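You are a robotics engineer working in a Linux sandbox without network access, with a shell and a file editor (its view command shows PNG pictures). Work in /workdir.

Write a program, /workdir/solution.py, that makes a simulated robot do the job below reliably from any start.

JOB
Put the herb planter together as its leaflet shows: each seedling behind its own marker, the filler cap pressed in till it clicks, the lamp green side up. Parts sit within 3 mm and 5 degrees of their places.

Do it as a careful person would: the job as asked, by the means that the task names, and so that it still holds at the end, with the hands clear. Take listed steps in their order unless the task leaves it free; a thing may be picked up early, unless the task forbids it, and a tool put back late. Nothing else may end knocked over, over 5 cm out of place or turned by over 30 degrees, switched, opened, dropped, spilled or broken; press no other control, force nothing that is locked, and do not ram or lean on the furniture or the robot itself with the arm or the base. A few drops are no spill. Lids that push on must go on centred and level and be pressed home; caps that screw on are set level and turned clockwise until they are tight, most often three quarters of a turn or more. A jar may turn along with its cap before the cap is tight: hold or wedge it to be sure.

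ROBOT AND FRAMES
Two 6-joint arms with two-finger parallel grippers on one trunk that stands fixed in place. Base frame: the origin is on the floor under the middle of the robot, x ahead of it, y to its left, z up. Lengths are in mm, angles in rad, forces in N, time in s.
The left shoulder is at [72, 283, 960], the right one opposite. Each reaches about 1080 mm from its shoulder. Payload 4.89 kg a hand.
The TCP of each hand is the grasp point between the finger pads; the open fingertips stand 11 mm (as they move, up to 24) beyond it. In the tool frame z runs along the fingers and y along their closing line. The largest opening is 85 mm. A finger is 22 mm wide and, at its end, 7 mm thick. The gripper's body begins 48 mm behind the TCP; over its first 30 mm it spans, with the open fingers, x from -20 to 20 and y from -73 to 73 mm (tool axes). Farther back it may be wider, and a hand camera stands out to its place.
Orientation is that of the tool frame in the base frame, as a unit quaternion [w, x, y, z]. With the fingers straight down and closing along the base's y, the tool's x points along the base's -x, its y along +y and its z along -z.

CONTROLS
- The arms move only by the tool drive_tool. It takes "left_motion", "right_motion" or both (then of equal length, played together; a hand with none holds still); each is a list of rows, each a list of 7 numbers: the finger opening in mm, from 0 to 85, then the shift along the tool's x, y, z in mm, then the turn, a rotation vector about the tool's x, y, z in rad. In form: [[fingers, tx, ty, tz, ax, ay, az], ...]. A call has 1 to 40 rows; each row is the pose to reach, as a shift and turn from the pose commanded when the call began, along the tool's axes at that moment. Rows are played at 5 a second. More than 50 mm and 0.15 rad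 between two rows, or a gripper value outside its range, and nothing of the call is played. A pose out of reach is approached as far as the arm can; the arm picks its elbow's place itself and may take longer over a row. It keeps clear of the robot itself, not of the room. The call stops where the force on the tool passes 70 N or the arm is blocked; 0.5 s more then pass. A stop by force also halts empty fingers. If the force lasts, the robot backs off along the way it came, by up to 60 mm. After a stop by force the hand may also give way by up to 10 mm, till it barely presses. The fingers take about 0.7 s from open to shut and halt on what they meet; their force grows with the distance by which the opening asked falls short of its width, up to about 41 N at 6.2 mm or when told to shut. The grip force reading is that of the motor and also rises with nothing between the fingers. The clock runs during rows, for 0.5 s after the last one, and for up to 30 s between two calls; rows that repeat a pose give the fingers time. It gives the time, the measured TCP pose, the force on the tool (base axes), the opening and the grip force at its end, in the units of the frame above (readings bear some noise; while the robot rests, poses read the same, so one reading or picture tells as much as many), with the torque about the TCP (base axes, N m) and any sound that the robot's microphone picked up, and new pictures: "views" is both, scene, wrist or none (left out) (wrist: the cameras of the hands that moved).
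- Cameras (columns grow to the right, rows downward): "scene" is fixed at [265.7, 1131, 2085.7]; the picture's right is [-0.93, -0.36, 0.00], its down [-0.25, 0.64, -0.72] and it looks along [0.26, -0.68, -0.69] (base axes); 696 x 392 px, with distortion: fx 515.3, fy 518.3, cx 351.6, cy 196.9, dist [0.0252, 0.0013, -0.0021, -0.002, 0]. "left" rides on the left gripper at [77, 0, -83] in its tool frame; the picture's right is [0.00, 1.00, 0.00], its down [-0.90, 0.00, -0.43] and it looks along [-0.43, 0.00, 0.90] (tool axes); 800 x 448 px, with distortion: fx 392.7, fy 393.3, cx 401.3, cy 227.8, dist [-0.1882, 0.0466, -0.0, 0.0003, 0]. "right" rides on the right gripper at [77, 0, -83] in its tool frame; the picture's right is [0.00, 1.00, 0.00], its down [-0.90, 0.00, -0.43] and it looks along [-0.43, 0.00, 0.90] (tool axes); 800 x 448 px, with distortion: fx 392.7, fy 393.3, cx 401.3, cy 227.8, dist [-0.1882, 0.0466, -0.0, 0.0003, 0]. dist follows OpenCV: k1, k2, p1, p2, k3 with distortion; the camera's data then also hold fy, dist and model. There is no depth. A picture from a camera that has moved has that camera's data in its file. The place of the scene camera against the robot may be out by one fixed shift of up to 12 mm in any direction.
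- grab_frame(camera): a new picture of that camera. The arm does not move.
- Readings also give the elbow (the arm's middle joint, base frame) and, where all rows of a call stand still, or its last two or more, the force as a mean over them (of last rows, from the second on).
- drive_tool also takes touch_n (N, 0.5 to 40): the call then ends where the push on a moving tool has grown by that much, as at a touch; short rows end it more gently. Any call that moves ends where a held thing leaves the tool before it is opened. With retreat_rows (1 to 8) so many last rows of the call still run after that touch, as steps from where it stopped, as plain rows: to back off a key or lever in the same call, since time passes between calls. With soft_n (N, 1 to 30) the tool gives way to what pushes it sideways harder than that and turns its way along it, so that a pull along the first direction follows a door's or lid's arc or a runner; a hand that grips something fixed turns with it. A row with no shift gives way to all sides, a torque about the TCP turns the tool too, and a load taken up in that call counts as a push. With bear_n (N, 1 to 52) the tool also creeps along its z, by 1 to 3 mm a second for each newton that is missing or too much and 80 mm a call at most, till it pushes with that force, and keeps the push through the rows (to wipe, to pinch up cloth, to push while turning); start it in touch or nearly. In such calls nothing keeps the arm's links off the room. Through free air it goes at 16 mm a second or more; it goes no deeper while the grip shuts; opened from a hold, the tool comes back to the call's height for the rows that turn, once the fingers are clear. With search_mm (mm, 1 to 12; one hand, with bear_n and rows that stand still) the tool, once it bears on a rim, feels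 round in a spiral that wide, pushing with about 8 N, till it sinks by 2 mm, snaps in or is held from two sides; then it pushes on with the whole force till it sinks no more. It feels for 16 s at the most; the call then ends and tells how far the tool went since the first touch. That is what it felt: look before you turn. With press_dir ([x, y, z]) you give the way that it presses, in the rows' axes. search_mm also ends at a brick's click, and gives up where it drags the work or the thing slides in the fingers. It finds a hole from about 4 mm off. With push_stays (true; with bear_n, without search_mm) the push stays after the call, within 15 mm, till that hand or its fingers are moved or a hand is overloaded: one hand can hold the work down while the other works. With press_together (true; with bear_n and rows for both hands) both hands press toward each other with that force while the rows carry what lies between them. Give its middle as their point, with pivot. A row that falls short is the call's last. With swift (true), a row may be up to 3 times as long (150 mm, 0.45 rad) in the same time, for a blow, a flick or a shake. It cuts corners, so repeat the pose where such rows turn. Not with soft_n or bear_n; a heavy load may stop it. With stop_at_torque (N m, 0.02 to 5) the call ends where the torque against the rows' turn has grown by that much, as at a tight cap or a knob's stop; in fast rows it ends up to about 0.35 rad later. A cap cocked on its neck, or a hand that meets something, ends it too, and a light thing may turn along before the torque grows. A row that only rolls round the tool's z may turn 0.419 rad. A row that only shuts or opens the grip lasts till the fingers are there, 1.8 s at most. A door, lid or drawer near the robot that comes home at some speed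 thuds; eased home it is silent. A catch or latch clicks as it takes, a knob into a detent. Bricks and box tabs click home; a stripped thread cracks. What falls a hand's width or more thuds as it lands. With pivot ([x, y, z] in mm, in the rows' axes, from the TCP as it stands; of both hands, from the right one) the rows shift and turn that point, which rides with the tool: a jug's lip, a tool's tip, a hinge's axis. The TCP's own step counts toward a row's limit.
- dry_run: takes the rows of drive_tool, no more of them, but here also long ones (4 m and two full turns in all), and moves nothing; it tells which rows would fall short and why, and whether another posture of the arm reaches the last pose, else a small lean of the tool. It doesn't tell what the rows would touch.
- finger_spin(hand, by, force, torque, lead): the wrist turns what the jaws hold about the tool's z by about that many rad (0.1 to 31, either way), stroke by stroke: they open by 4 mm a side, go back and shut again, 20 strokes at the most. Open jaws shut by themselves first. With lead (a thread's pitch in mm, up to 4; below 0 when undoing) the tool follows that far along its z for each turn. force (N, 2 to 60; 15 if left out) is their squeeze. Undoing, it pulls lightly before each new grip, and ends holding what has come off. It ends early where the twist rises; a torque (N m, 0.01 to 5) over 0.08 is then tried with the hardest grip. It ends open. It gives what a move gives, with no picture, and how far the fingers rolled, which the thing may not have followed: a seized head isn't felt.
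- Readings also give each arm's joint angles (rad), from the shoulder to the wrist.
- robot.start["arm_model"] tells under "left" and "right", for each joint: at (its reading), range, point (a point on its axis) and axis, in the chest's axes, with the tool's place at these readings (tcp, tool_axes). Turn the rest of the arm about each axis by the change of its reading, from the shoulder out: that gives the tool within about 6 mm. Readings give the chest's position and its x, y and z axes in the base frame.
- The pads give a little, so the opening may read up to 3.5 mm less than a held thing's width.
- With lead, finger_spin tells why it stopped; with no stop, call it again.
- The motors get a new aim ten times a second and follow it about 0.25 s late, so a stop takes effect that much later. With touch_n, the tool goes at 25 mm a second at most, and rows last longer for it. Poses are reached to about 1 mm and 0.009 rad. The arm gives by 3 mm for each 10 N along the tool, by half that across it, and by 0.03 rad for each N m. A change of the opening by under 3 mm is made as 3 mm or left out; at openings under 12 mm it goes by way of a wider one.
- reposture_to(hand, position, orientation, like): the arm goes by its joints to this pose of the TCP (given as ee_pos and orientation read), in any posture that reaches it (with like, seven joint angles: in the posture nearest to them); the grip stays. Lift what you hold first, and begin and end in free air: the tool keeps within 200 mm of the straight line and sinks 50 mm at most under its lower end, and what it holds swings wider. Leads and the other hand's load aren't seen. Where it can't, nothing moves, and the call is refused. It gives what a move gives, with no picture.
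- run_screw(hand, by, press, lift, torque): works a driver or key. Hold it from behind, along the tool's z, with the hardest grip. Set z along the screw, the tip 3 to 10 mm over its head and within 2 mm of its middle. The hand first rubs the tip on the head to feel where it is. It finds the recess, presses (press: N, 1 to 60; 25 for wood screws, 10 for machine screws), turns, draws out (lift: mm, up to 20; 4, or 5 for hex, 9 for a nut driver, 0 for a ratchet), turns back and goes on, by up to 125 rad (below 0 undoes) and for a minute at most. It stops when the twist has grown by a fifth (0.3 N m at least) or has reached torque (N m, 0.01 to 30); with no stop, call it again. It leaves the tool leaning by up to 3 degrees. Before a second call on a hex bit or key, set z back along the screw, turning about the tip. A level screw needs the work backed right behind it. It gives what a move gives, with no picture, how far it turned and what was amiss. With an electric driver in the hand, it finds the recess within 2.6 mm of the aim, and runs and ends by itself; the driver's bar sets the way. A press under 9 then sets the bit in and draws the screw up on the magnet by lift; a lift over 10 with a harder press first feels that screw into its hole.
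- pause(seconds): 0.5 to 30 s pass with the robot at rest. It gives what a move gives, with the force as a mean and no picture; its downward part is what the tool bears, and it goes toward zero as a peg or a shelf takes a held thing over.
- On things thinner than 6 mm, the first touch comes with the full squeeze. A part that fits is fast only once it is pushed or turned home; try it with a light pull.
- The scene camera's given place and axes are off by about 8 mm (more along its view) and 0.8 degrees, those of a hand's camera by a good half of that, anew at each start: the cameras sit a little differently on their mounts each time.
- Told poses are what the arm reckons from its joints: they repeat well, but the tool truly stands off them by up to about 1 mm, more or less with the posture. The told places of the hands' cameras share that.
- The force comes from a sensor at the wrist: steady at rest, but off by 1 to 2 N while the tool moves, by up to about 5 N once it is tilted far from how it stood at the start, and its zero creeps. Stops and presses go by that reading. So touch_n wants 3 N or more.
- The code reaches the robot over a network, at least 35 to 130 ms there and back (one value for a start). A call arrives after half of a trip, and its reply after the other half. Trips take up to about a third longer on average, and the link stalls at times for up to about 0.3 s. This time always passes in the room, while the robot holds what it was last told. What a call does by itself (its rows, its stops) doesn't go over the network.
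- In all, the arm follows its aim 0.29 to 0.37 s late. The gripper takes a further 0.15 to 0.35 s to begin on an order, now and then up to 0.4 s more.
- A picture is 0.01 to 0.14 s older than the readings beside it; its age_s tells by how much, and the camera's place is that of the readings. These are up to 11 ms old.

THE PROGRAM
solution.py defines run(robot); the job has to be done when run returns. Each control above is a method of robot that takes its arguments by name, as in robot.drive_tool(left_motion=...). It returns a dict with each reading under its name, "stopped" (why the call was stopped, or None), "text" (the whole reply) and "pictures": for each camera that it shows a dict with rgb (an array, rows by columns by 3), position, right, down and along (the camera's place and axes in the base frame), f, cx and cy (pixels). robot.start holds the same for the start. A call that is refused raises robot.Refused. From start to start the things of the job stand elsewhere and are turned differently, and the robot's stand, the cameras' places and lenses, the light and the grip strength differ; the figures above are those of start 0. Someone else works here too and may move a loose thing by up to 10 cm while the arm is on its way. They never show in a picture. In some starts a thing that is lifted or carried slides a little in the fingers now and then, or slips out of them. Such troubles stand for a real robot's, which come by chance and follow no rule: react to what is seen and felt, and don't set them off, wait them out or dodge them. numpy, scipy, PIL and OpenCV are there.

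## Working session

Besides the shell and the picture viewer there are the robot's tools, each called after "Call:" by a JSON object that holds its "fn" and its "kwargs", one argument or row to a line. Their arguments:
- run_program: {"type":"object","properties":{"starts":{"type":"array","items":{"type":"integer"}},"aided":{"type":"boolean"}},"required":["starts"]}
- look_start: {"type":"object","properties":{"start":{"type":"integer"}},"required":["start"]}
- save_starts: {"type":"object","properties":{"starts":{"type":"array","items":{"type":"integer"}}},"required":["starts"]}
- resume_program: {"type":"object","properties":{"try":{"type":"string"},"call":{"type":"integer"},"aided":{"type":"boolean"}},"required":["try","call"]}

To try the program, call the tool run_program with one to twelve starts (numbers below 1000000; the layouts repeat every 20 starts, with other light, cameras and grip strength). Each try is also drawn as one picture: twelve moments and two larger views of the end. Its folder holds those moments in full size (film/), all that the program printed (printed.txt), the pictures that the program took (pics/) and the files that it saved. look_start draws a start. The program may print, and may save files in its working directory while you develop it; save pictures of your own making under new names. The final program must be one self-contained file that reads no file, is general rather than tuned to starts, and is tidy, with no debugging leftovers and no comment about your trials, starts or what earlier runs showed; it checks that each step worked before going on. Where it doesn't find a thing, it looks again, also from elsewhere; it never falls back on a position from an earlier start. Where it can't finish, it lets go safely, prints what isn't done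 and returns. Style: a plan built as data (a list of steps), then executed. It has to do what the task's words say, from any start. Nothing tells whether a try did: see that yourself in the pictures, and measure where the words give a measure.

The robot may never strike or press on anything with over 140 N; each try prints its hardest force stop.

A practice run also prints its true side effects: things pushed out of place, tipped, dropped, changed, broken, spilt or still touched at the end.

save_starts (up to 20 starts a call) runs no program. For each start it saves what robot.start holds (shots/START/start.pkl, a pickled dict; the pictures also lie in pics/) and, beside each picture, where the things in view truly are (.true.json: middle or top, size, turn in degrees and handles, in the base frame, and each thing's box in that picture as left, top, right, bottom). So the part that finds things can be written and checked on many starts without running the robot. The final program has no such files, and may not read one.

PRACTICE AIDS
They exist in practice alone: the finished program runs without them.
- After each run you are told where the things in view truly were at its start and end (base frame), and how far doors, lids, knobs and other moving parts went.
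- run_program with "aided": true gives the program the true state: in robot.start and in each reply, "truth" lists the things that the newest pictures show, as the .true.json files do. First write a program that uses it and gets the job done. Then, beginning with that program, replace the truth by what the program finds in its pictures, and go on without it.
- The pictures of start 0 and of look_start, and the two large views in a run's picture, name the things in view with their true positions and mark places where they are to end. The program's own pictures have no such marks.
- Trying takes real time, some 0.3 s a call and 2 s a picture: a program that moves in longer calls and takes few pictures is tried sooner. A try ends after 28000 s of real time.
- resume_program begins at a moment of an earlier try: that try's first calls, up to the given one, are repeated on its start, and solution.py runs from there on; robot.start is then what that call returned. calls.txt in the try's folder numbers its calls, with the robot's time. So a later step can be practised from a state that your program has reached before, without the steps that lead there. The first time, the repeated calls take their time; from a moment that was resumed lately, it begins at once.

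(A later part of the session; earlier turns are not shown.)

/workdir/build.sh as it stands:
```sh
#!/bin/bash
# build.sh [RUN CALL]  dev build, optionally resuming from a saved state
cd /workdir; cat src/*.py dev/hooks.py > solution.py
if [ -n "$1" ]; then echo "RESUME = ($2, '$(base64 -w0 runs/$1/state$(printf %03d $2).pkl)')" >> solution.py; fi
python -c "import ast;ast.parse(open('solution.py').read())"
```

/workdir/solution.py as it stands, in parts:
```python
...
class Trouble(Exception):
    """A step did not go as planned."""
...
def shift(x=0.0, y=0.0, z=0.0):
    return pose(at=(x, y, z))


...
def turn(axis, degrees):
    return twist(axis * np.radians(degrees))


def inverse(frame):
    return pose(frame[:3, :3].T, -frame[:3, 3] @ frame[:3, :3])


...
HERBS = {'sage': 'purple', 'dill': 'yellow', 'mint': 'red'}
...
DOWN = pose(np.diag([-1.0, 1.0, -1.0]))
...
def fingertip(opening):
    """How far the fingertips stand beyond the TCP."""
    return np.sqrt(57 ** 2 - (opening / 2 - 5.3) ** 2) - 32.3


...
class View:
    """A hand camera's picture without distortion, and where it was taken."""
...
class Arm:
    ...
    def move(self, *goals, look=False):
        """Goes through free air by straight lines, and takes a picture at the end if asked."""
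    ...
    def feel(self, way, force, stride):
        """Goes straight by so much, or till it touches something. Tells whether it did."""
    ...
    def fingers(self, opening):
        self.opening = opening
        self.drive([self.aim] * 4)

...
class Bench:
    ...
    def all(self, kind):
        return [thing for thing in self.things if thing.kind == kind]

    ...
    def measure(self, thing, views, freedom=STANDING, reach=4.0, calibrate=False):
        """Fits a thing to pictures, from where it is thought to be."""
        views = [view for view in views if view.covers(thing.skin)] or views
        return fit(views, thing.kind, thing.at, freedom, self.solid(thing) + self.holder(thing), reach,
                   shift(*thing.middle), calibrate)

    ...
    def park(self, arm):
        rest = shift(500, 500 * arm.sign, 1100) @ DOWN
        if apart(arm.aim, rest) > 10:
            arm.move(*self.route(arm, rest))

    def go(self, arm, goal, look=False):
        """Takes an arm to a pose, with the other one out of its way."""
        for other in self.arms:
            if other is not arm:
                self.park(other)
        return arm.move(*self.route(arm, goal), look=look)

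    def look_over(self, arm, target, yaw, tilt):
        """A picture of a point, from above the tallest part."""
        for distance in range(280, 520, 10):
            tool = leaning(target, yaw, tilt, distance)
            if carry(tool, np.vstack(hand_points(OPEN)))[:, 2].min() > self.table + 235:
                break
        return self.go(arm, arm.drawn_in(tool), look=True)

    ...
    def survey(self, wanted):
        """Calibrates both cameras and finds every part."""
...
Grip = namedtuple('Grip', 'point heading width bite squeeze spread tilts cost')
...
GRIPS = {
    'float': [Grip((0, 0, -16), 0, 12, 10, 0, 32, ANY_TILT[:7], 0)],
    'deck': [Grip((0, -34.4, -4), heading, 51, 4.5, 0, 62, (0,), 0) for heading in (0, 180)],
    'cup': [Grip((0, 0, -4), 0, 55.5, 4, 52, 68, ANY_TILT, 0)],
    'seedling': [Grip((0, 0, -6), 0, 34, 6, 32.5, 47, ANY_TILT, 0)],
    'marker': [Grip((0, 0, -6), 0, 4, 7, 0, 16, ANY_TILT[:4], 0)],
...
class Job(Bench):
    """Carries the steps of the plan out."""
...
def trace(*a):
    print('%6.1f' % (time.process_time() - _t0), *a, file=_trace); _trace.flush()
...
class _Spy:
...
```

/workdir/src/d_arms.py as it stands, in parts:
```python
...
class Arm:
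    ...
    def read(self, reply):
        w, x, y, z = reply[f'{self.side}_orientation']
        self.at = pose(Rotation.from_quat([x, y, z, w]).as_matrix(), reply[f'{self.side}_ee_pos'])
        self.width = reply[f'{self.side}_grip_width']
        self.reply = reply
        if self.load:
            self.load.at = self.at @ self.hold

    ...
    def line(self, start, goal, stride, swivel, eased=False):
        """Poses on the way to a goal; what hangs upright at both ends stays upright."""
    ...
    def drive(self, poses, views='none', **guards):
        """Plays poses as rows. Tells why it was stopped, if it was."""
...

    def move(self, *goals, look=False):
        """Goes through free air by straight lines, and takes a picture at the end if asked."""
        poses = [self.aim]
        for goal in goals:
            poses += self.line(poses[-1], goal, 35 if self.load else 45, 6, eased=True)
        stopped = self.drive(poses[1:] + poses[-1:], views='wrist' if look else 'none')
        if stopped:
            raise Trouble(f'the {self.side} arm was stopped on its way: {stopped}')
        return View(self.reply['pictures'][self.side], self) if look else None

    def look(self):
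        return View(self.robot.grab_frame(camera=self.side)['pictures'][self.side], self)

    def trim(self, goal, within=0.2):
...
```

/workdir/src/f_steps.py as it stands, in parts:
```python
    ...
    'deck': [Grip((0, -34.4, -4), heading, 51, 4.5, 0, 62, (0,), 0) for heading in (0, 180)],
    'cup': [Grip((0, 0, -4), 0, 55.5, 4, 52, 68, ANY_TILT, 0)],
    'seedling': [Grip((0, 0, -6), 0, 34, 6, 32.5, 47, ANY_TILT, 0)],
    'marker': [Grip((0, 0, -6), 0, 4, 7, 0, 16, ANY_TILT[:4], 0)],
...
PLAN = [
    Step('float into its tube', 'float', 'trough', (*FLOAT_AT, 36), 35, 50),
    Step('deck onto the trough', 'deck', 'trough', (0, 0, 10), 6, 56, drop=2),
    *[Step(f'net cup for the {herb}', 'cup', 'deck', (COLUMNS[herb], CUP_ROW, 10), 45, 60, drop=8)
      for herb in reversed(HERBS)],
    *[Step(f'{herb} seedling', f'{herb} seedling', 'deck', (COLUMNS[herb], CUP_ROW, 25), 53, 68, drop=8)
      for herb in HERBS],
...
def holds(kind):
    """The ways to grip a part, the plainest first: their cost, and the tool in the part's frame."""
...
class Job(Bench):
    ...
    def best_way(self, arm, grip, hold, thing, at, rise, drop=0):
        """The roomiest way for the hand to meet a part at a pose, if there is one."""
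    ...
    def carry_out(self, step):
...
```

```bash
cd /workdir; cat runs/017_start19/trace.txt | cut -c1-220; cat runs/017_start19/calls.txt | tail -8; ls runs/017_start19/film; for r in 011_start19 013_start19 014_start19 015_start19 015_start6 015_start15 016_start19 016_start6; do echo $r; sed -n '/STEP deck/,$p' runs/$r/trace.txt | grep -A3 "w 0.0 50" | head -4 | cut -c1-200; done
```

```text
   0.1 STATE 32 deck onto the trough
   0.2 STEP deck onto the trough right cost 8.5 tilt 0 (np.float64(172.0233008001511), np.float64(-3.6029455547313463))
   0.2 view 0 right [ 790.  -238.9  862.1] call 33
   0.3   fit#0 deck [0] [ 790.15 -204.44  780.05] d [-0.03  0.14  0.37] [-0.07  0.07  0.05] e0.96 c0.86 n145
   0.3   call 35 right {'touch_n': 5} [790.5, -238.8, 792.6] F [-0.3, -0.2, 0.3] w 62.0 61.6 0.1 
   0.3   call 36 right {} [790.4, -238.8, 792.6] F [-0.3, -0.2, 0.4] w 62.0 61.6 0.1 
   0.3 view 1 right [ 790.4 -238.8  792.6] call 36
   0.4   fit#1 deck [0, 1] [ 790.32 -204.39  779.78] d [ 0.17  0.05 -0.27] [ 0.09 -0.08 -0.03] e0.97 c0.91 n221
   0.4   call 37 right {} [790.3, -238.8, 792.7] F [-0.5, 0.4, 1.7] w 0.0 50.8 27.8 
   0.5   call 39 right {} [790.0, -238.9, 925.5] F [-0.2, -0.1, -0.4] w 0.0 7.3 1.8 {'stopped': 'stopped in row 6 (right hand): the held thing left the tool; the commanded pose is now the measured one', 'stopped in row 6
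   0.5 end
32 128.4 s drive_tool
33 132.8 s drive_tool
34 134.0 s drive_tool
35 137.6 s drive_tool
36 138.7 s drive_tool
37 140.7 s drive_tool
38 141.8 s drive_tool
39 143.6 s drive_tool
00_0s.png
01_11s.png
02_22s.png
03_33s.png
04_50s.png
05_59s.png
06_70s.png
07_93s.png
08_106s.png
09_121s.png
10_128s.png
11_144s.png
011_start19
  25.7   call 38 right {} [789.9, -239.0, 792.8] F [-0.1, 0.2, 0.1] w 0.0 50.8 27.4 
  25.8 view 19 right [645.1  50.6 923.1] call 40
  25.9   fit#81 deck [19] [680.53  50.24 909.72] d [ 0.51 -0.21 -0.36] [-0.13 -0.12 -0.16] e0.87 c0.67 n73
  25.9   fit#82 trough [19] [790.59  50.71 824.15] d [ 0.08 -0.01  0.01] [ 0.01 -0.   -0.14] e0.88 c0.95 n21
013_start19
  24.8   call 38 right {} [790.4, -239.2, 791.9] F [-0.3, 0.1, -0.7] w 0.0 50.8 27.7 
  24.8 end
014_start19
  24.5   call 37 right {} [790.5, -238.9, 793.8] F [-0.4, 0.1, 0.2] w 0.0 50.8 28.1 
  24.6   call 39 right {} [770.7, -200.9, 924.4] F [0.5, -0.6, -0.3] w 0.0 17.1 2.3 {'stopped': 'stopped in row 11 (right hand): the held thing left the tool; the commanded pose is now the measured on
  24.6 end
015_start19
  28.4   call 37 right {} [790.2, -238.8, 792.3] F [0.3, -0.3, 0.3] w 0.0 50.8 27.6 
  28.5 view 18 right [645.1  50.7 922.2] call 39
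  28.6   fit#72 deck [18] [680.56  50.53 909.02] d [ 1.19 -0.45 -0.45] [-0.12 -0.02 -0.46] e0.85 c0.67 n73
  28.6   fit#73 trough [18] [790.45  50.65 824.19] d [ 0.33 -0.    0.06] [ 0.01 -0.   -0.07] e0.87 c0.95 n20
015_start6
  27.3   call 37 right {} [790.4, -289.1, 793.6] F [-0.6, -0.1, 1.2] w 0.0 50.8 37.5 
  27.5 view 18 right [645.7  -0.2 924.6] call 39
  27.5   fit#70 deck [18] [680.74  -0.42 911.43] d [ 0.7  -0.47 -0.25] [-0.03  0.02 -0.52] e0.92 c0.67 n79
  27.5   fit#71 trough [18] [790.69   0.48 825.43] d [ 0.14 -0.    0.03] [ 0.   -0.   -0.01] e0.88 c0.96 n23
015_start15
  27.7   call 37 right {} [789.6, -287.8, 793.1] F [-1.3, -0.3, 0.4] w 0.0 50.8 32.3 
  27.8 view 18 right [645.3   1.3 924.2] call 39
  27.9   fit#67 deck [18] [681.02   1.5  910.82] d [ 1.81  0.07 -0.35] [-0.05  0.22  0.25] e0.89 c0.67 n70
  27.9   fit#68 trough [18] [790.23   1.06 824.71] d [0.64 0.   0.12] [ 0. -0. -0.] e0.87 c0.95 n20
016_start19
  27.2   call 37 right {} [790.3, -239.0, 792.6] F [-0.3, 0.3, 0.1] w 0.0 50.8 27.8 
  29.0 end
016_start6
  27.1   call 38 right {} [791.0, -289.2, 793.2] F [-0.5, -0.1, 0.7] w 0.0 50.8 38.3 
  29.1 end
```

View /workdir/runs/017_start19/film.png

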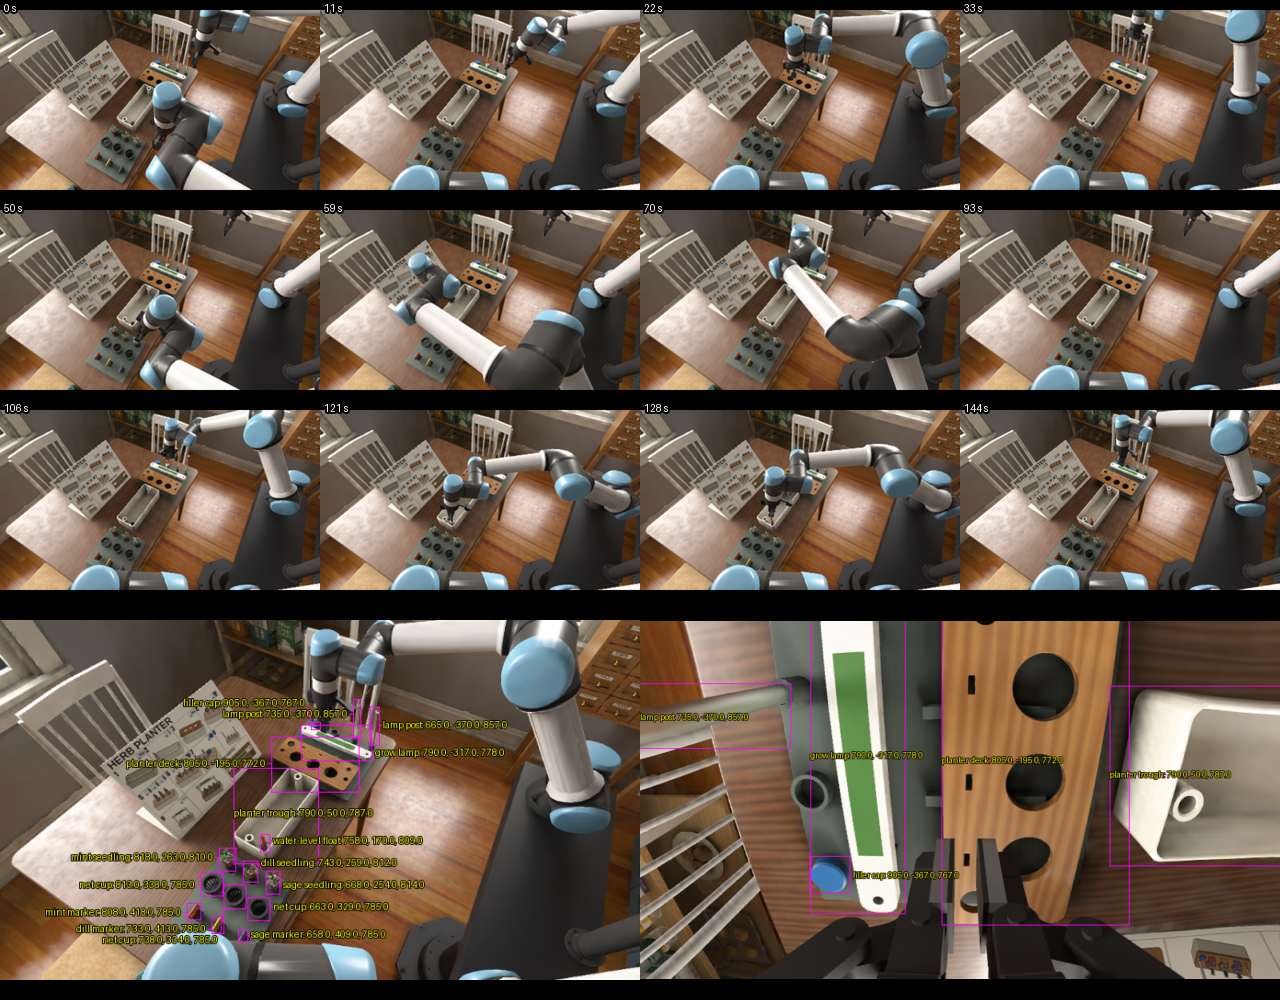

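```bash
cd /workdir; ./build.sh 016_start19 32; cat >> solution.py <<'E'
def _test(robot):
    job = Job(robot); job.survey(None); arm = job.arms[0]; deck = job.all('deck')[0]
    def true():
        t = [t for t in _state['last'] if t['name'] == 'planter deck'][0]
        return t
    grips = {'holes': Grip((36, 12, -8), 270, 30.3, 10, 0, 46, (0,), 0), 'edge': GRIPS['deck'][0]}
    for name in ('edge', 'edge', 'holes', 'holes', 'edge', 'holes'):
        g = grips[name]
        hold = shift(*g.point) @ turn(Z, g.heading) @ DOWN @ shift(z=g.bite - fingertip(g.width))
        arm.opening = g.spread
        job.go(arm, deck.at @ hold @ shift(z=-70), look=True)
        t = true(); deck.at = shift(t['centre'][0], t['centre'][1], 780) @ turn(Z, t['yaw'])
        tool = deck.at @ hold
        arm.move(tool @ shift(z=-70)); arm.feel(-Z * 70, 5, 5); arm.fingers(0)
        arm.load, arm.hold = deck, inverse(arm.at) @ deck.at
        out = []
        try:
            for k in range(2):
                arm.move(shift(z=130) @ tool, shift(-40, 30, 130) @ tool, shift(z=130) @ tool, look=True)
                t = true(); out.append((round(arm.at[2, 3] - t['centre'][2] - tool[2, 3] + 772, 1), t['foot_top_z'], arm.width))
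                arm.move(shift(z=4) @ tool)
            arm.feel(-Z * 6, 4, 1.2)
        except Trouble as e:
            out.append(str(e)[40:90])
        print(name, out)
        arm.load = None; arm.fingers(g.spread); arm.move(shift(z=60) @ arm.aim)
def run(robot):
    _test(_Spy(robot))
E
```

```text
(no output)
```

Call:
{"fn": "resume_program", "kwargs": {
  "try": "016_start19",
  "call": 32,
  "aided": true
}}

```text
start 19: the program ran to its end; ended at 269 s after 58 calls; force stops 0; side effects: none; picture: runs/018_start19/film.png
truly, at the start (base frame, mm): planter trough middle [790.0, 50.0, 787.0], turned -90.0 degrees; water-level float middle [820.0, -370.0, 811.0], turned -90.0 degrees; planter deck middle [790.0, -205.0, 772.0], turned 0.0 degrees; net cup middle [663.0, 329.0, 785.0], turned -86.0 degrees; sage seedling middle [668.0, 254.0, 814.0], turned -86.0 degrees; sage marker middle [658.0, 409.0, 785.0], turned -86.0 degrees; net cup middle [738.0, 334.0, 785.0], turned -86.0 degrees; dill seedling middle [743.0, 259.0, 812.0], turned -86.0 degrees; dill marker middle [733.0, 413.0, 785.0], turned -86.0 degrees; net cup middle [813.0, 338.0, 785.0], turned -86.0 degrees; mint seedling middle [818.0, 263.0, 810.0], turned -86.0 degrees; mint marker middle [808.0, 418.0, 785.0], turned -86.0 degrees; lamp post middle [665.0, -370.0, 857.0], turned -90.0 degrees; lamp post middle [735.0, -370.0, 857.0], turned -90.0 degrees; grow lamp middle [790.0, -317.0, 778.0], turned 0.0 degrees; filler cap middle [905.0, -367.0, 767.0], turned 0.0 degrees
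truly, at the end (base frame, mm): planter trough middle [790.0, 50.0, 787.0], turned -90.0 degrees; water-level float middle [758.0, 170.0, 809.0], turned -5.0 degrees; planter deck middle [790.0, -204.0, 772.0], turned -1.0 degrees; net cup middle [663.0, 329.0, 785.0], turned -86.0 degrees; sage seedling middle [668.0, 254.0, 814.0], turned -86.0 degrees; sage marker middle [658.0, 409.0, 785.0], turned -86.0 degrees; net cup middle [738.0, 334.0, 785.0], turned -86.0 degrees; dill seedling middle [743.0, 259.0, 812.0], turned -86.0 degrees; dill marker middle [733.0, 413.0, 785.0], turned -86.0 degrees; net cup middle [813.0, 338.0, 785.0], turned -86.0 degrees; mint seedling middle [818.0, 263.0, 810.0], turned -86.0 degrees; mint marker middle [808.0, 418.0, 785.0], turned -86.0 degrees; lamp post middle [665.0, -370.0, 857.0], turned -90.0 degrees; lamp post middle [735.0, -370.0, 857.0], turned -90.0 degrees; grow lamp middle [790.0, -317.0, 778.0], turned 0.0 degrees; filler cap middle [905.0, -367.0, 767.0], turned 0.0 degrees
edge [(np.float64(0.6), [893.0, 910.0], 50.8), (np.float64(-0.0), [893.0, 910.0], 50.8)]
edge [(np.float64(-0.0), [894.0, 910.0], 50.8), (np.float64(-0.5), [894.0, 910.0], 50.8)]
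holes [(np.float64(0.2), [893.0, 909.0], 29.0), (np.float64(0.2), [893.0, 909.0], 29.0)]
holes ['opped in row 5 (right hand): the held thing left t']
edge [(np.float64(-0.4), [894.0, 910.0], 50.8), (np.float64(-0.4), [894.0, 910.0], 50.8)]
holes ['opped in row 5 (right hand): the held thing left t']
```

```bash
cd /workdir; ./build.sh
```

```text
(no output)
```

Call:
{"fn": "run_program", "kwargs": {
  "starts": [6,15],
  "aided": true
}}

```text
start 6: the program ran to its end; ended at 346 s after 127 calls; force stops 0; side effects: herb plug dill is still touched; picture: runs/019_start6/film.png
truly, at the start (base frame, mm): planter trough middle [790.0, 0.0, 787.0], turned -90.0 degrees; water-level float middle [820.0, -420.0, 811.0], turned -90.0 degrees; planter deck middle [790.0, -255.0, 772.0], turned 0.0 degrees; net cup middle [675.0, 280.0, 785.0], turned -90.0 degrees; sage seedling middle [675.0, 205.0, 814.0], turned -90.0 degrees; sage marker middle [675.0, 360.0, 785.0], turned -90.0 degrees; net cup middle [750.0, 280.0, 785.0], turned -90.0 degrees; dill seedling middle [750.0, 205.0, 812.0], turned -90.0 degrees; dill marker middle [750.0, 360.0, 785.0], turned -90.0 degrees; net cup middle [825.0, 280.0, 785.0], turned -90.0 degrees; mint seedling middle [825.0, 205.0, 810.0], turned -90.0 degrees; mint marker middle [825.0, 360.0, 785.0], turned -90.0 degrees; lamp post middle [665.0, -420.0, 857.0], turned -90.0 degrees; lamp post middle [735.0, -420.0, 857.0], turned -90.0 degrees; grow lamp middle [790.0, -367.0, 778.0], turned 0.0 degrees; filler cap middle [905.0, -417.0, 767.0], turned 0.0 degrees
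truly, at the end (base frame, mm): planter trough middle [790.0, 0.0, 787.0], turned -90.0 degrees; water-level float middle [758.0, 120.0, 809.0], turned -15.0 degrees; planter deck middle [791.0, 1.0, 827.0], turned -90.0 degrees; net cup middle [802.0, -71.0, 817.0], turned -75.0 degrees; sage seedling middle [800.0, 74.0, 850.0], turned -104.0 degrees; net cup middle [803.0, 2.0, 817.0], turned -90.0 degrees; dill seedling middle [801.0, 2.0, 848.0], turned -135.0 degrees; net cup middle [802.0, 73.0, 817.0], turned -90.0 degrees; mint seedling middle [825.0, 205.0, 810.0], turned -90.0 degrees; lamp post middle [665.0, -420.0, 857.0], turned -90.0 degrees; lamp post middle [735.0, -420.0, 857.0], turned -90.0 degrees; grow lamp middle [790.0, -367.0, 778.0], turned 0.0 degrees; filler cap middle [905.0, -417.0, 767.0], turned 0.0 degrees; herb planter leaflet middle [1125.0, 11.0, 883.0], turned -80.0 degrees; seedling board middle [760.0, 290.0, 767.0], turned -90.0 degrees; lamp board middle [790.0, -305.0, 769.0], turned -90.0 degrees
dill seedling the left arm was stopped: stopped in row 8 (left hand): the held thing left the tool; the commanded pose is now the measured one

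start 15: the program ran to its end; ended at 271 s after 88 calls; force stops 0; side effects: none; picture: runs/019_start15/film.png
truly, at the start (base frame, mm): planter trough middle [790.0, 0.0, 787.0], turned -90.0 degrees; water-level float middle [820.0, -420.0, 811.0], turned -90.0 degrees; planter deck middle [790.0, -255.0, 772.0], turned 0.0 degrees; net cup middle [675.0, 280.0, 785.0], turned -90.0 degrees; sage seedling middle [675.0, 205.0, 814.0], turned -90.0 degrees; sage marker middle [675.0, 360.0, 785.0], turned -90.0 degrees; net cup middle [750.0, 280.0, 785.0], turned -90.0 degrees; dill seedling middle [750.0, 205.0, 812.0], turned -90.0 degrees; dill marker middle [750.0, 360.0, 785.0], turned -90.0 degrees; net cup middle [825.0, 280.0, 785.0], turned -90.0 degrees; mint seedling middle [825.0, 205.0, 810.0], turned -90.0 degrees; mint marker middle [825.0, 360.0, 785.0], turned -90.0 degrees; lamp post middle [665.0, -420.0, 857.0], turned -90.0 degrees; lamp post middle [735.0, -420.0, 857.0], turned -90.0 degrees; grow lamp middle [790.0, -367.0, 778.0], turned 0.0 degrees; filler cap middle [905.0, -417.0, 767.0], turned 0.0 degrees
truly, at the end (base frame, mm): planter trough middle [790.0, 0.0, 787.0], turned -90.0 degrees; water-level float middle [758.0, 121.0, 809.0], turned -15.0 degrees; planter deck middle [789.0, 1.0, 827.0], turned -90.0 degrees; net cup middle [801.0, -71.0, 817.0], turned -75.0 degrees; sage seedling middle [675.0, 205.0, 814.0], turned -90.0 degrees; sage marker middle [675.0, 360.0, 785.0], turned -90.0 degrees; net cup middle [802.0, 1.0, 817.0], turned -90.0 degrees; dill seedling middle [750.0, 205.0, 812.0], turned -90.0 degrees; dill marker middle [750.0, 360.0, 785.0], turned -90.0 degrees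; net cup middle [825.0, 280.0, 785.0], turned -90.0 degrees; mint seedling middle [825.0, 205.0, 810.0], turned -90.0 degrees; mint marker middle [825.0, 360.0, 785.0], turned -90.0 degrees; lamp post middle [665.0, -420.0, 857.0], turned -90.0 degrees; lamp post middle [735.0, -420.0, 857.0], turned -90.0 degrees; grow lamp middle [790.0, -367.0, 778.0], turned 0.0 degrees; filler cap middle [905.0, -417.0, 767.0], turned 0.0 degrees
net cup for the sage the left arm was stopped on its way: stopped in row 3 (left hand): the held thing left the tool; the commanded pose is now the measured one
```

```bash
cd /workdir; for r in $(ls runs | tail -2); do echo == $r; grep "STEP\|STATE\|lowered\|placed\|searched\|OFF" runs/$r/trace.txt | cut -c1-150 | sed 's/np.float64//g' | tail -n +17; done
```

```text
== 019_start15
  36.7    lowered net cup for the dill left -0.4 False early 0.0
  36.8    placed [ 0.66  0.21 -0.48] 0.693877355509829
  36.8 STATE 82 net cup for the sage
  37.4 STEP net cup for the sage left cost 7.0 tilt 0 ((143.20893081180827), (-44.639903618724304))
== 019_start6
  35.2   OFF call 63 left aim [801.03 -72.59 858.66] off [1.07 0.99 0.94] [ 0.12 -0.19  0.06] None
  35.2    lowered net cup for the mint left -1.2 False early 0.0
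  35.3   OFF call 64 left aim [801.03 -72.59 858.66] off [ 0.97  1.19 -0.66] [ 0.12 -0.19  0.06] None
  35.3   OFF call 65 left aim [801.94 -74.22 928.64] off [ 1.46  1.22 -0.74] [ 0.12 -0.19  0.06] None
  35.3    placed [-0.9   0.66 -0.67] 0.8777444640639153
  35.3 STATE 65 net cup for the dill
  36.3 STEP net cup for the dill left cost 7.1 tilt 0 ((214.75930248598422), (-44.49349830434215))
  36.5   OFF call 67 left aim [751.39 278.86 897.64] off [ 0.41  1.34 -0.64] [0.09 0.25 0.44] None
  37.2   OFF call 73 left aim [802.97  -0.61 919.69] off [ 0.93  1.21 -0.99] [0.31 0.12 0.09] None
  37.4   OFF call 74 left aim [802.65  -0.92 909.43] off [ 1.05  1.62 -0.93] [ 0.17 -0.14  0.09] None
  37.4   OFF call 75 left aim [802.54  -1.33 909.37] off [ 1.26  0.93 -0.97] [ 0.17 -0.14  0.09] None
  37.4   OFF call 76 left aim [802.32  -0.64 909.42] off [ 1.28  1.44 -1.12] [ 0.17 -0.14  0.09] None
  37.4   OFF call 77 left aim [802.32  -0.64 897.42] off [ 0.68  1.24 -0.72] [ 0.17 -0.14  0.09] None
  37.4   OFF call 78 left aim [802.32  -0.64 866.53] off [ 0.88  1.34 -0.63] [ 0.17 -0.14  0.09] None
  37.4   OFF call 79 left aim [802.32  -0.64 860.45] off [ 1.08  1.14 -0.85] [ 0.17 -0.14  0.09] None
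  37.4    lowered net cup for the dill left -0.2 False early 0.4
  37.4   OFF call 80 left aim [802.32  -0.64 860.45] off [ 1.08  1.14 -0.85] [ 0.17 -0.14  0.09] None
  37.4   OFF call 81 left aim [802.71  -1.74 930.44] off [ 0.59  1.44 -0.84] [ 0.17 -0.14  0.09] None
  37.5    placed [ 0.12  0.81 -0.3 ] 0.8900890228494028
  37.5 STATE 81 net cup for the sage
  38.0 STEP net cup for the sage left cost 7.0 tilt 0 ((142.12462723507986), (-44.609978154349996))
  38.9   OFF call 90 left aim [802.43  71.99 896.74] off [ 1.17  0.61 -0.84] [ 0.13 -0.11  0.03] None
  38.9   OFF call 91 left aim [802.43  71.99 865.44] off [ 0.97  1.11 -1.04] [ 0.13 -0.11  0.03] None
  38.9    lowered net cup for the sage left -0.6 True early 0.0
  38.9   OFF call 93 left aim [802.43  71.99 859.04] off [ 0.87  1.11 -1.04] [ 0.13 -0.11  0.03] None
  39.0    placed [ 0.4   0.53 -0.19] 0.8198699491816487
  39.0 STATE 94 sage seedling
  40.0 STEP sage seedling left cost 4.8 tilt 0 ((265.374220711255), (7.445084274137195))
  40.6   OFF call 101 left aim [803.02  72.75 941.89] off [ 0.58  1.15 -1.09] [ 0.18 -0.23  0.36] None
  40.7   OFF call 102 left aim [802.04  72.06 943.19] off [ 0.26  1.44 -0.69] [ 0.11 -0.2   0.35] None
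  40.8   OFF call 103 left aim [802.23  71.89 943.8 ] off [ 0.47  0.51 -1.4 ] [ 0.4  -0.26  0.35] None
  40.9   OFF call 104 left aim [801.78  72.89 945.04] off [ 0.62  0.61 -1.24] [ 0.14 -0.12  0.36] None
  41.0   OFF call 105 left aim [801.32  73.89 935.27] off [ 0.28  0.91 -1.17] [ 0.22 -0.02  0.24] None
  41.0   OFF call 107 left aim [802.02  73.48 935.02] off [ 0.88  1.22 -0.92] [ 0.2  -0.13  0.24] None
  41.0   OFF call 108 left aim [802.02  73.48 923.02] off [ 0.98  1.22 -1.22] [ 0.2  -0.13  0.24] None
  41.0   OFF call 109 left aim [802.02  73.48 884.25] off [ 0.78  1.22 -1.35] [ 0.22 -0.02  0.24] None
  41.0   OFF call 110 left aim [802.02  73.48 875.37] off [ 0.98  1.02 -0.57] [ 0.2  -0.13  0.24] None
  41.0    lowered sage seedling left -2.2 False early 0.0
  41.0   OFF call 111 left aim [802.02  73.48 875.37] off [ 1.08  1.12 -1.37] [ 0.2  -0.13  0.24] None
  41.1    placed [-2.8   0.91  1.11] 0.2599374522448165
  41.1 STATE 112 dill seedling
  41.6 STEP dill seedling left cost 5.6 tilt 0 ((193.605882727545), (6.673648637510899))
  41.6   OFF call 113 left aim [750.67 204.66 909.79] off [-0.27  1.34 -0.79] [0.32 0.25 0.34] None
  41.7   OFF call 114 left aim [750.96 204.44 910.1 ] off [ 0.64  1.56 -1.1 ] [0.15 0.32 0.34] None
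  41.8   OFF call 118 left aim [750.93 204.68 874.1 ] off [ 0.27  1.32 -0.9 ] [0.15 0.21 0.34] None
  42.2   OFF call 119 left aim [803.86   1.26 942.45] off [ 0.64  0.94 -1.15] [ 0.25 -0.07  0.42] None
  42.3   OFF call 120 left aim [802.8    0.32 943.7 ] off [ 0.8   1.68 -1.4 ] [ 0.27 -0.2   0.38] None
  42.4   OFF call 121 left aim [802.24  -0.67 944.84] off [ 0.56  1.37 -1.44] [0.21 0.11 0.38] None
  42.5   OFF call 122 left aim [802.1   -0.27 934.41] off [ 0.7   0.77 -1.21] [0.03 0.06 0.38] None
  42.5   OFF call 123 left aim [801.95   0.32 934.18] off [ 0.75  1.38 -1.08] [0.03 0.06 0.38] None
  42.5   OFF call 124 left aim [801.91  -0.28 934.04] off [ 0.89  0.88 -1.14] [0.03 0.06 0.38] None
  42.6   OFF call 125 left aim [801.91  -0.28 922.04] off [ 0.89  0.78 -1.14] [0.03 0.06 0.38] None
  42.6   OFF call 126 left aim [801.91  -0.28 883.11] off [ 0.79  0.78 -1.21] [0.03 0.06 0.38] None
```

```bash
cd /workdir; sed -n '/STEP sage seed/,$p' runs/019_start6/trace.txt | grep -v OFF | cut -c1-170 | sed 's/^ *[0-9.]* *//'; echo; sed -n '/STEP net cup for the sage/,$p' runs/019_start15/trace.txt | grep -v OFF | cut -c1-170| sed 's/^ *[0-9.]* *//'; grep "w 52.0" runs/019_start15/trace.txt | cut -c1-130 | head -20
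```

```text
STEP sage seedling left cost 4.8 tilt 0 (np.float64(265.374220711255), np.float64(7.445084274137195))
view 35 left [675.2 205.8 908.6] call 95
fit#94 sage seedling [35] [676.01 204.92 827.69] d [ 0.75 -0.08 -0.49] [-0.09 -0.01 -0.  ] e0.81 c0.86 n37
call 97 left {'touch_n': 5} [676.2, 205.6, 838.4] F [-0.2, 0.4, 0.0] w 47.0 47.3 0.0 
call 98 left {} [676.2, 205.6, 838.7] F [-0.2, 0.5, 0.1] w 47.0 47.3 0.1 
view 36 left [676.2 205.6 838.7] call 98
fit#95 sage seedling [35, 36] [676.45 204.87 827.64] d [ 0.44 -0.05 -0.05] [-0.1  0.1  0. ] e0.85 c0.93 n89
call 99 left {} [676.2, 205.6, 838.8] F [0.0, 0.5, 0.6] w 32.5 32.8 1.6 
view 37 left [803.6  73.9 940.8] call 101
fit#96 sage seedling [37] [804.28  72.89 929.91] d [ 0.51 -0.29  0.18] [-0.04 -0.67 -0.  ] e0.59 c0.70 n35
fit#97 deck [37] [791.22   0.26 837.97] d [0.04 0.21 0.28] [0.08 0.06 0.07] e0.84 c0.89 n132
view 38 left [802.3  73.5 942.5] call 102
fit#98 sage seedling [38] [803.09  72.36 930.66] d [ 0.29 -0.12 -0.94] [ 0.43 -0.47  0.  ] e0.69 c0.72 n35
fit#99 deck [38] [791.3    0.19 837.99] d [ 0.08 -0.07  0.03] [0.04 0.02 0.02] e0.84 c0.88 n131
view 39 left [802.7  72.4 942.4] call 103
fit#100 sage seedling [39] [803.58  71.19 930.03] d [ 0.19 -0.06 -0.53] [-0.03 -0.21 -0.  ] e0.74 c0.70 n35
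fit#101 deck [39] [791.21   0.2  837.97] d [-0.09  0.01 -0.02] [0.01 0.03 0.01] e0.93 c0.88 n131
view 40 left [802.4  73.5 943.8] call 104
call 108 left {'touch_n': 4} [803.0, 74.7, 921.8] F [0.0, 0.5, -0.3] w 32.5 32.5 1.7 
call 109 left {'touch_n': 6} [802.8, 74.7, 882.9] F [-0.2, 0.1, -0.3] w 32.5 32.5 0.6 
call 110 left {'touch_n': 4} [803.0, 74.5, 874.8] F [-0.6, 0.2, 0.5] w 32.5 32.5 0.8 
lowered sage seedling left -2.2 False early 0.0
call 111 left {} [803.1, 74.6, 874.0] F [-0.4, 0.1, 0.3] w 47.0 47.6 0.0 
view 41 left [804.5  75.6 944.7] call 112
fit#102 sage seedling [41] [800.26  73.03 864.37] d [-2.8   0.91  1.11] [-0.09 -0.24 -0.  ] e0.87 c0.63 n20
placed [-2.8   0.91  1.11] 0.2599374522448165
STATE 112 dill seedling
STEP dill seedling left cost 5.6 tilt 0 (np.float64(193.605882727545), np.float64(6.673648637510899))
view 42 left [750.4 206.  909. ] call 113
fit#103 dill seedling [42] [750.93 204.71 828.61] d [ 0.4  -0.15  0.31] [ 0.05 -0.07 -0.  ] e0.84 c0.97 n35
call 115 left {'touch_n': 5} [750.9, 206.0, 839.5] F [-0.5, 0.5, 0.3] w 47.0 47.3 0.0 
call 116 left {} [751.0, 206.0, 839.6] F [-0.1, 0.7, 0.1] w 47.0 47.3 0.0 
view 43 left [751.  206.  839.6] call 116
fit#104 dill seedling [42, 43] [751.33 204.7  828.14] d [ 0.4  -0.01 -0.48] [0.01 0.01 0.  ] e0.85 c0.98 n88
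call 117 left {} [750.9, 205.9, 839.9] F [0.0, 0.0, 0.5] w 32.5 32.8 1.2 
view 44 left [804.5   2.2 941.3] call 119
fit#105 dill seedling [44] [804.41   1.13 929.8 ] d [ 0.57  0.01 -0.03] [-0.4  -0.47 -0.01] e0.69 c0.88 n40
fit#106 deck [44] [791.25   0.27 838.02] d [0.05 0.07 0.05] [-0.04 -0.01 -0.07] e0.93 c0.89 n68
view 45 left [803.6   2.  942.3] call 120
fit#107 dill seedling [45] [803.84   0.97 929.83] d [ 0.43  0.05 -0.97] [-0.44 -0.12 -0.  ] e0.68 c0.88 n34
fit#108 deck [45] [791.27   0.19 837.96] d [ 0.01 -0.08 -0.07] [-0.   -0.01 -0.03] e0.94 c0.88 n69
view 46 left [802.8   0.7 943.4] call 121
fit#109 dill seedling [46] [803.18  -0.32 930.33] d [ 0.25 -0.09 -0.6 ] [-0.06  0.09  0.  ] e0.68 c0.88 n34
fit#110 deck [46] [791.18   0.17 837.87] d [-0.09 -0.02 -0.09] [-0.01 -0.02  0.03] e0.94 c0.88 n69
call 125 left {'touch_n': 4} [802.8, 0.5, 920.9] F [-0.1, 0.2, 0.0] w 32.5 32.8 1.3 
call 126 left {'touch_n': 6} [802.7, 0.5, 881.9] F [0.1, 0.4, 0.2] w 32.5 32.8 1.1 
call 127 left {'touch_n': 4} [802.3, 0.6, 873.9] F [-0.8, 0.0, 1.6] w 32.5 32.8 1.3 {'stopped': 'stopped in row 8 (left hand): the held thing left the tool; the 
end

STEP net cup for the sage left cost 7.0 tilt 0 (np.float64(143.20893081180827), np.float64(-44.639903618724304))
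view 32 left [824.6 281.5 894.7] call 83
fit#87 cup [32] [825.21 280.04 812.34] d [ 0.57 -0.57 -0.17] [ 0.12  0.16 -0.  ] e0.76 c0.98 n61
call 85 left {'touch_n': 5} [825.9, 280.4, 824.9] F [0.1, 0.2, 0.6] w 68.0 68.5 0.0 
call 86 left {} [825.8, 280.4, 825.0] F [-0.1, 0.3, 0.5] w 68.0 68.5 0.0 
view 33 left [825.8 280.4 825. ] call 86
fit#88 cup [32, 33] [824.79 280.4  813.72] d [-0.42  0.36  1.38] [ 0.16  0.04 -0.  ] e0.72 c0.99 n150
call 87 left {} [825.8, 280.3, 824.6] F [-0.1, 0.3, 0.7] w 52.0 56.0 0.0 {'stopped': 'stopped in row 4 (left hand): the held thing left the tool; the commanded p
call 88 left {} [825.4, 280.4, 852.4] F [-0.2, 0.5, -0.1] w 52.0 60.1 1.1 {'stopped': 'stopped in row 3 (left hand): the held thing left the tool; the commanded 
end
  33.8   call 54 left {} [675.6, 280.0, 823.0] F [-0.5, 0.2, 0.6] w 52.0 53.2 3.2 {'stopped': 'stopped in row 4 (left hand): the h
  34.7   call 63 left {'touch_n': 4} [801.6, -70.8, 892.8] F [0.2, 0.7, 0.2] w 52.0 53.2 3.7 
  34.7   call 64 left {'touch_n': 6} [801.1, -70.8, 862.5] F [-0.1, 0.3, 0.4] w 52.0 53.2 3.4 
  34.7   call 65 left {'touch_n': 4} [801.2, -71.3, 856.7] F [-0.2, 0.3, 0.1] w 52.0 53.2 3.1 
  36.1   call 72 left {} [750.8, 280.9, 825.1] F [0.2, 0.5, 0.9] w 52.0 53.2 3.1 
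  36.7   call 78 left {'touch_n': 4} [801.6, 1.1, 894.3] F [0.2, 0.2, 0.6] w 52.0 53.2 3.4 
  36.7   call 79 left {'touch_n': 6} [801.7, 1.4, 862.0] F [0.2, 0.6, 0.7] w 52.0 53.2 3.4 
  36.7   call 80 left {'touch_n': 4} [801.8, 1.2, 856.3] F [-0.6, 0.7, 3.8] w 52.0 53.2 3.8 
  37.6   call 87 left {} [825.8, 280.3, 824.6] F [-0.1, 0.3, 0.7] w 52.0 56.0 0.0 {'stopped': 'stopped in row 4 (left hand): the h
  37.6   call 88 left {} [825.4, 280.4, 852.4] F [-0.2, 0.5, -0.1] w 52.0 60.1 1.1 {'stopped': 'stopped in row 3 (left hand): the 
```

```bash
cd /workdir; python - <<'E'
p='/workdir/src/d_arms.py'; s=open(p).read()
old=s[s.index("    def move(self"):s.index("    def look(self)")]
new='''    def move(self, *goals, look=False):
        """Goes through free air by straight lines, and takes a picture at the end if asked."""
        poses = [self.aim]
        for goal in goals:
            poses += self.line(poses[-1], goal, 35 if self.load else 45, 6, eased=True)
        stopped = self.drive(poses[1:] + poses[-1:], views='wrist' if look else 'none')
        if stopped:
            raise Trouble(f'the {self.side} arm was stopped on its way: {stopped}')
        if len(poses) > 3:
            self.aim = shift(*0.6 * (self.at[:3, 3] - self.aim[:3, 3])) @ self.aim
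        return View(self.reply['pictures'][self.side], self) if look else None

'''
s=s.replace(old,new); open(p,'w').write(s)
p='/workdir/src/f_steps.py'; s=open(p).read()
s=s.replace("CUP_ROW, 25), 53, 68","CUP_ROW, 27), 53, 66")
s=s.replace("0, 34, 6, 32.5, 47","0, 32, 6, 30.5, 47").replace("0, 55.5, 4, 52, 68","0, 54, 4, 51, 68")
open(p,'w').write(s)
E
./build.sh; cat >> solution.py <<'E'
def _test(robot):
    job = Job(robot); job.survey(Counter(step.kind for step in PLAN))
    yc = job.all('trough')[0].at[1, 3]
    if yc < -25:
        arm = job.arms[1]
        for thing, asks in list(zip(sorted(job.all('cup'), key=lambda t: t.at[0, 3]), ([50], [50, 46, 42], [50, 46, 42, 0]))) + list(zip([job.all(h + ' seedling')[0] for h in HERBS], ([30], [30, 26, 22], [30, 26, 22, 0]))):
            _, grip, hold = holds(thing.kind)[0]
            way = job.best_way(arm, grip, hold, thing, thing.at, 30)
            if way.tool is None: continue
            arm.opening = grip.spread
            job.go(arm, way.tool @ shift(z=-70)); arm.feel(-Z * 70, 5, 5)
            out = []
            for ask in asks:
                arm.fingers(ask); arm.fingers(ask); out.append((ask, arm.width, arm.reply['left_finger_force'], arm.reply['text'][arm.reply['text'].find('sound'):][:60]))
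            print(thing.kind, thing.at[:2, 3].round(), out)
            arm.fingers(grip.spread); arm.move(shift(z=70) @ arm.aim, look=True)
        return
    for k in (1, 8, 9, 11, 10) if yc < 25 else (1, 12, 13, 14):
        step = PLAN[k]
        try:
            if k == 14:
                tops = [job.measure(t, [job.look_over(job.arms[0], t.at[:3, 3] - 50 * Z, 0, 10)], (1, 1, 1, 2, 2, 25), 30).at[2, 3] for t in job.all('post')]
                trace('tops', tops)
            job.carry_out(step)
        except Trouble as trouble:
            print(step.title, str(trouble)[:120]); return
    for arm in job.arms: job.park(arm)
def run(robot):
    try: _test(_Spy(robot))
    finally: pickle.dump(_fits, open('fits.pkl', 'wb'))
E
```

```text
(no output)
```

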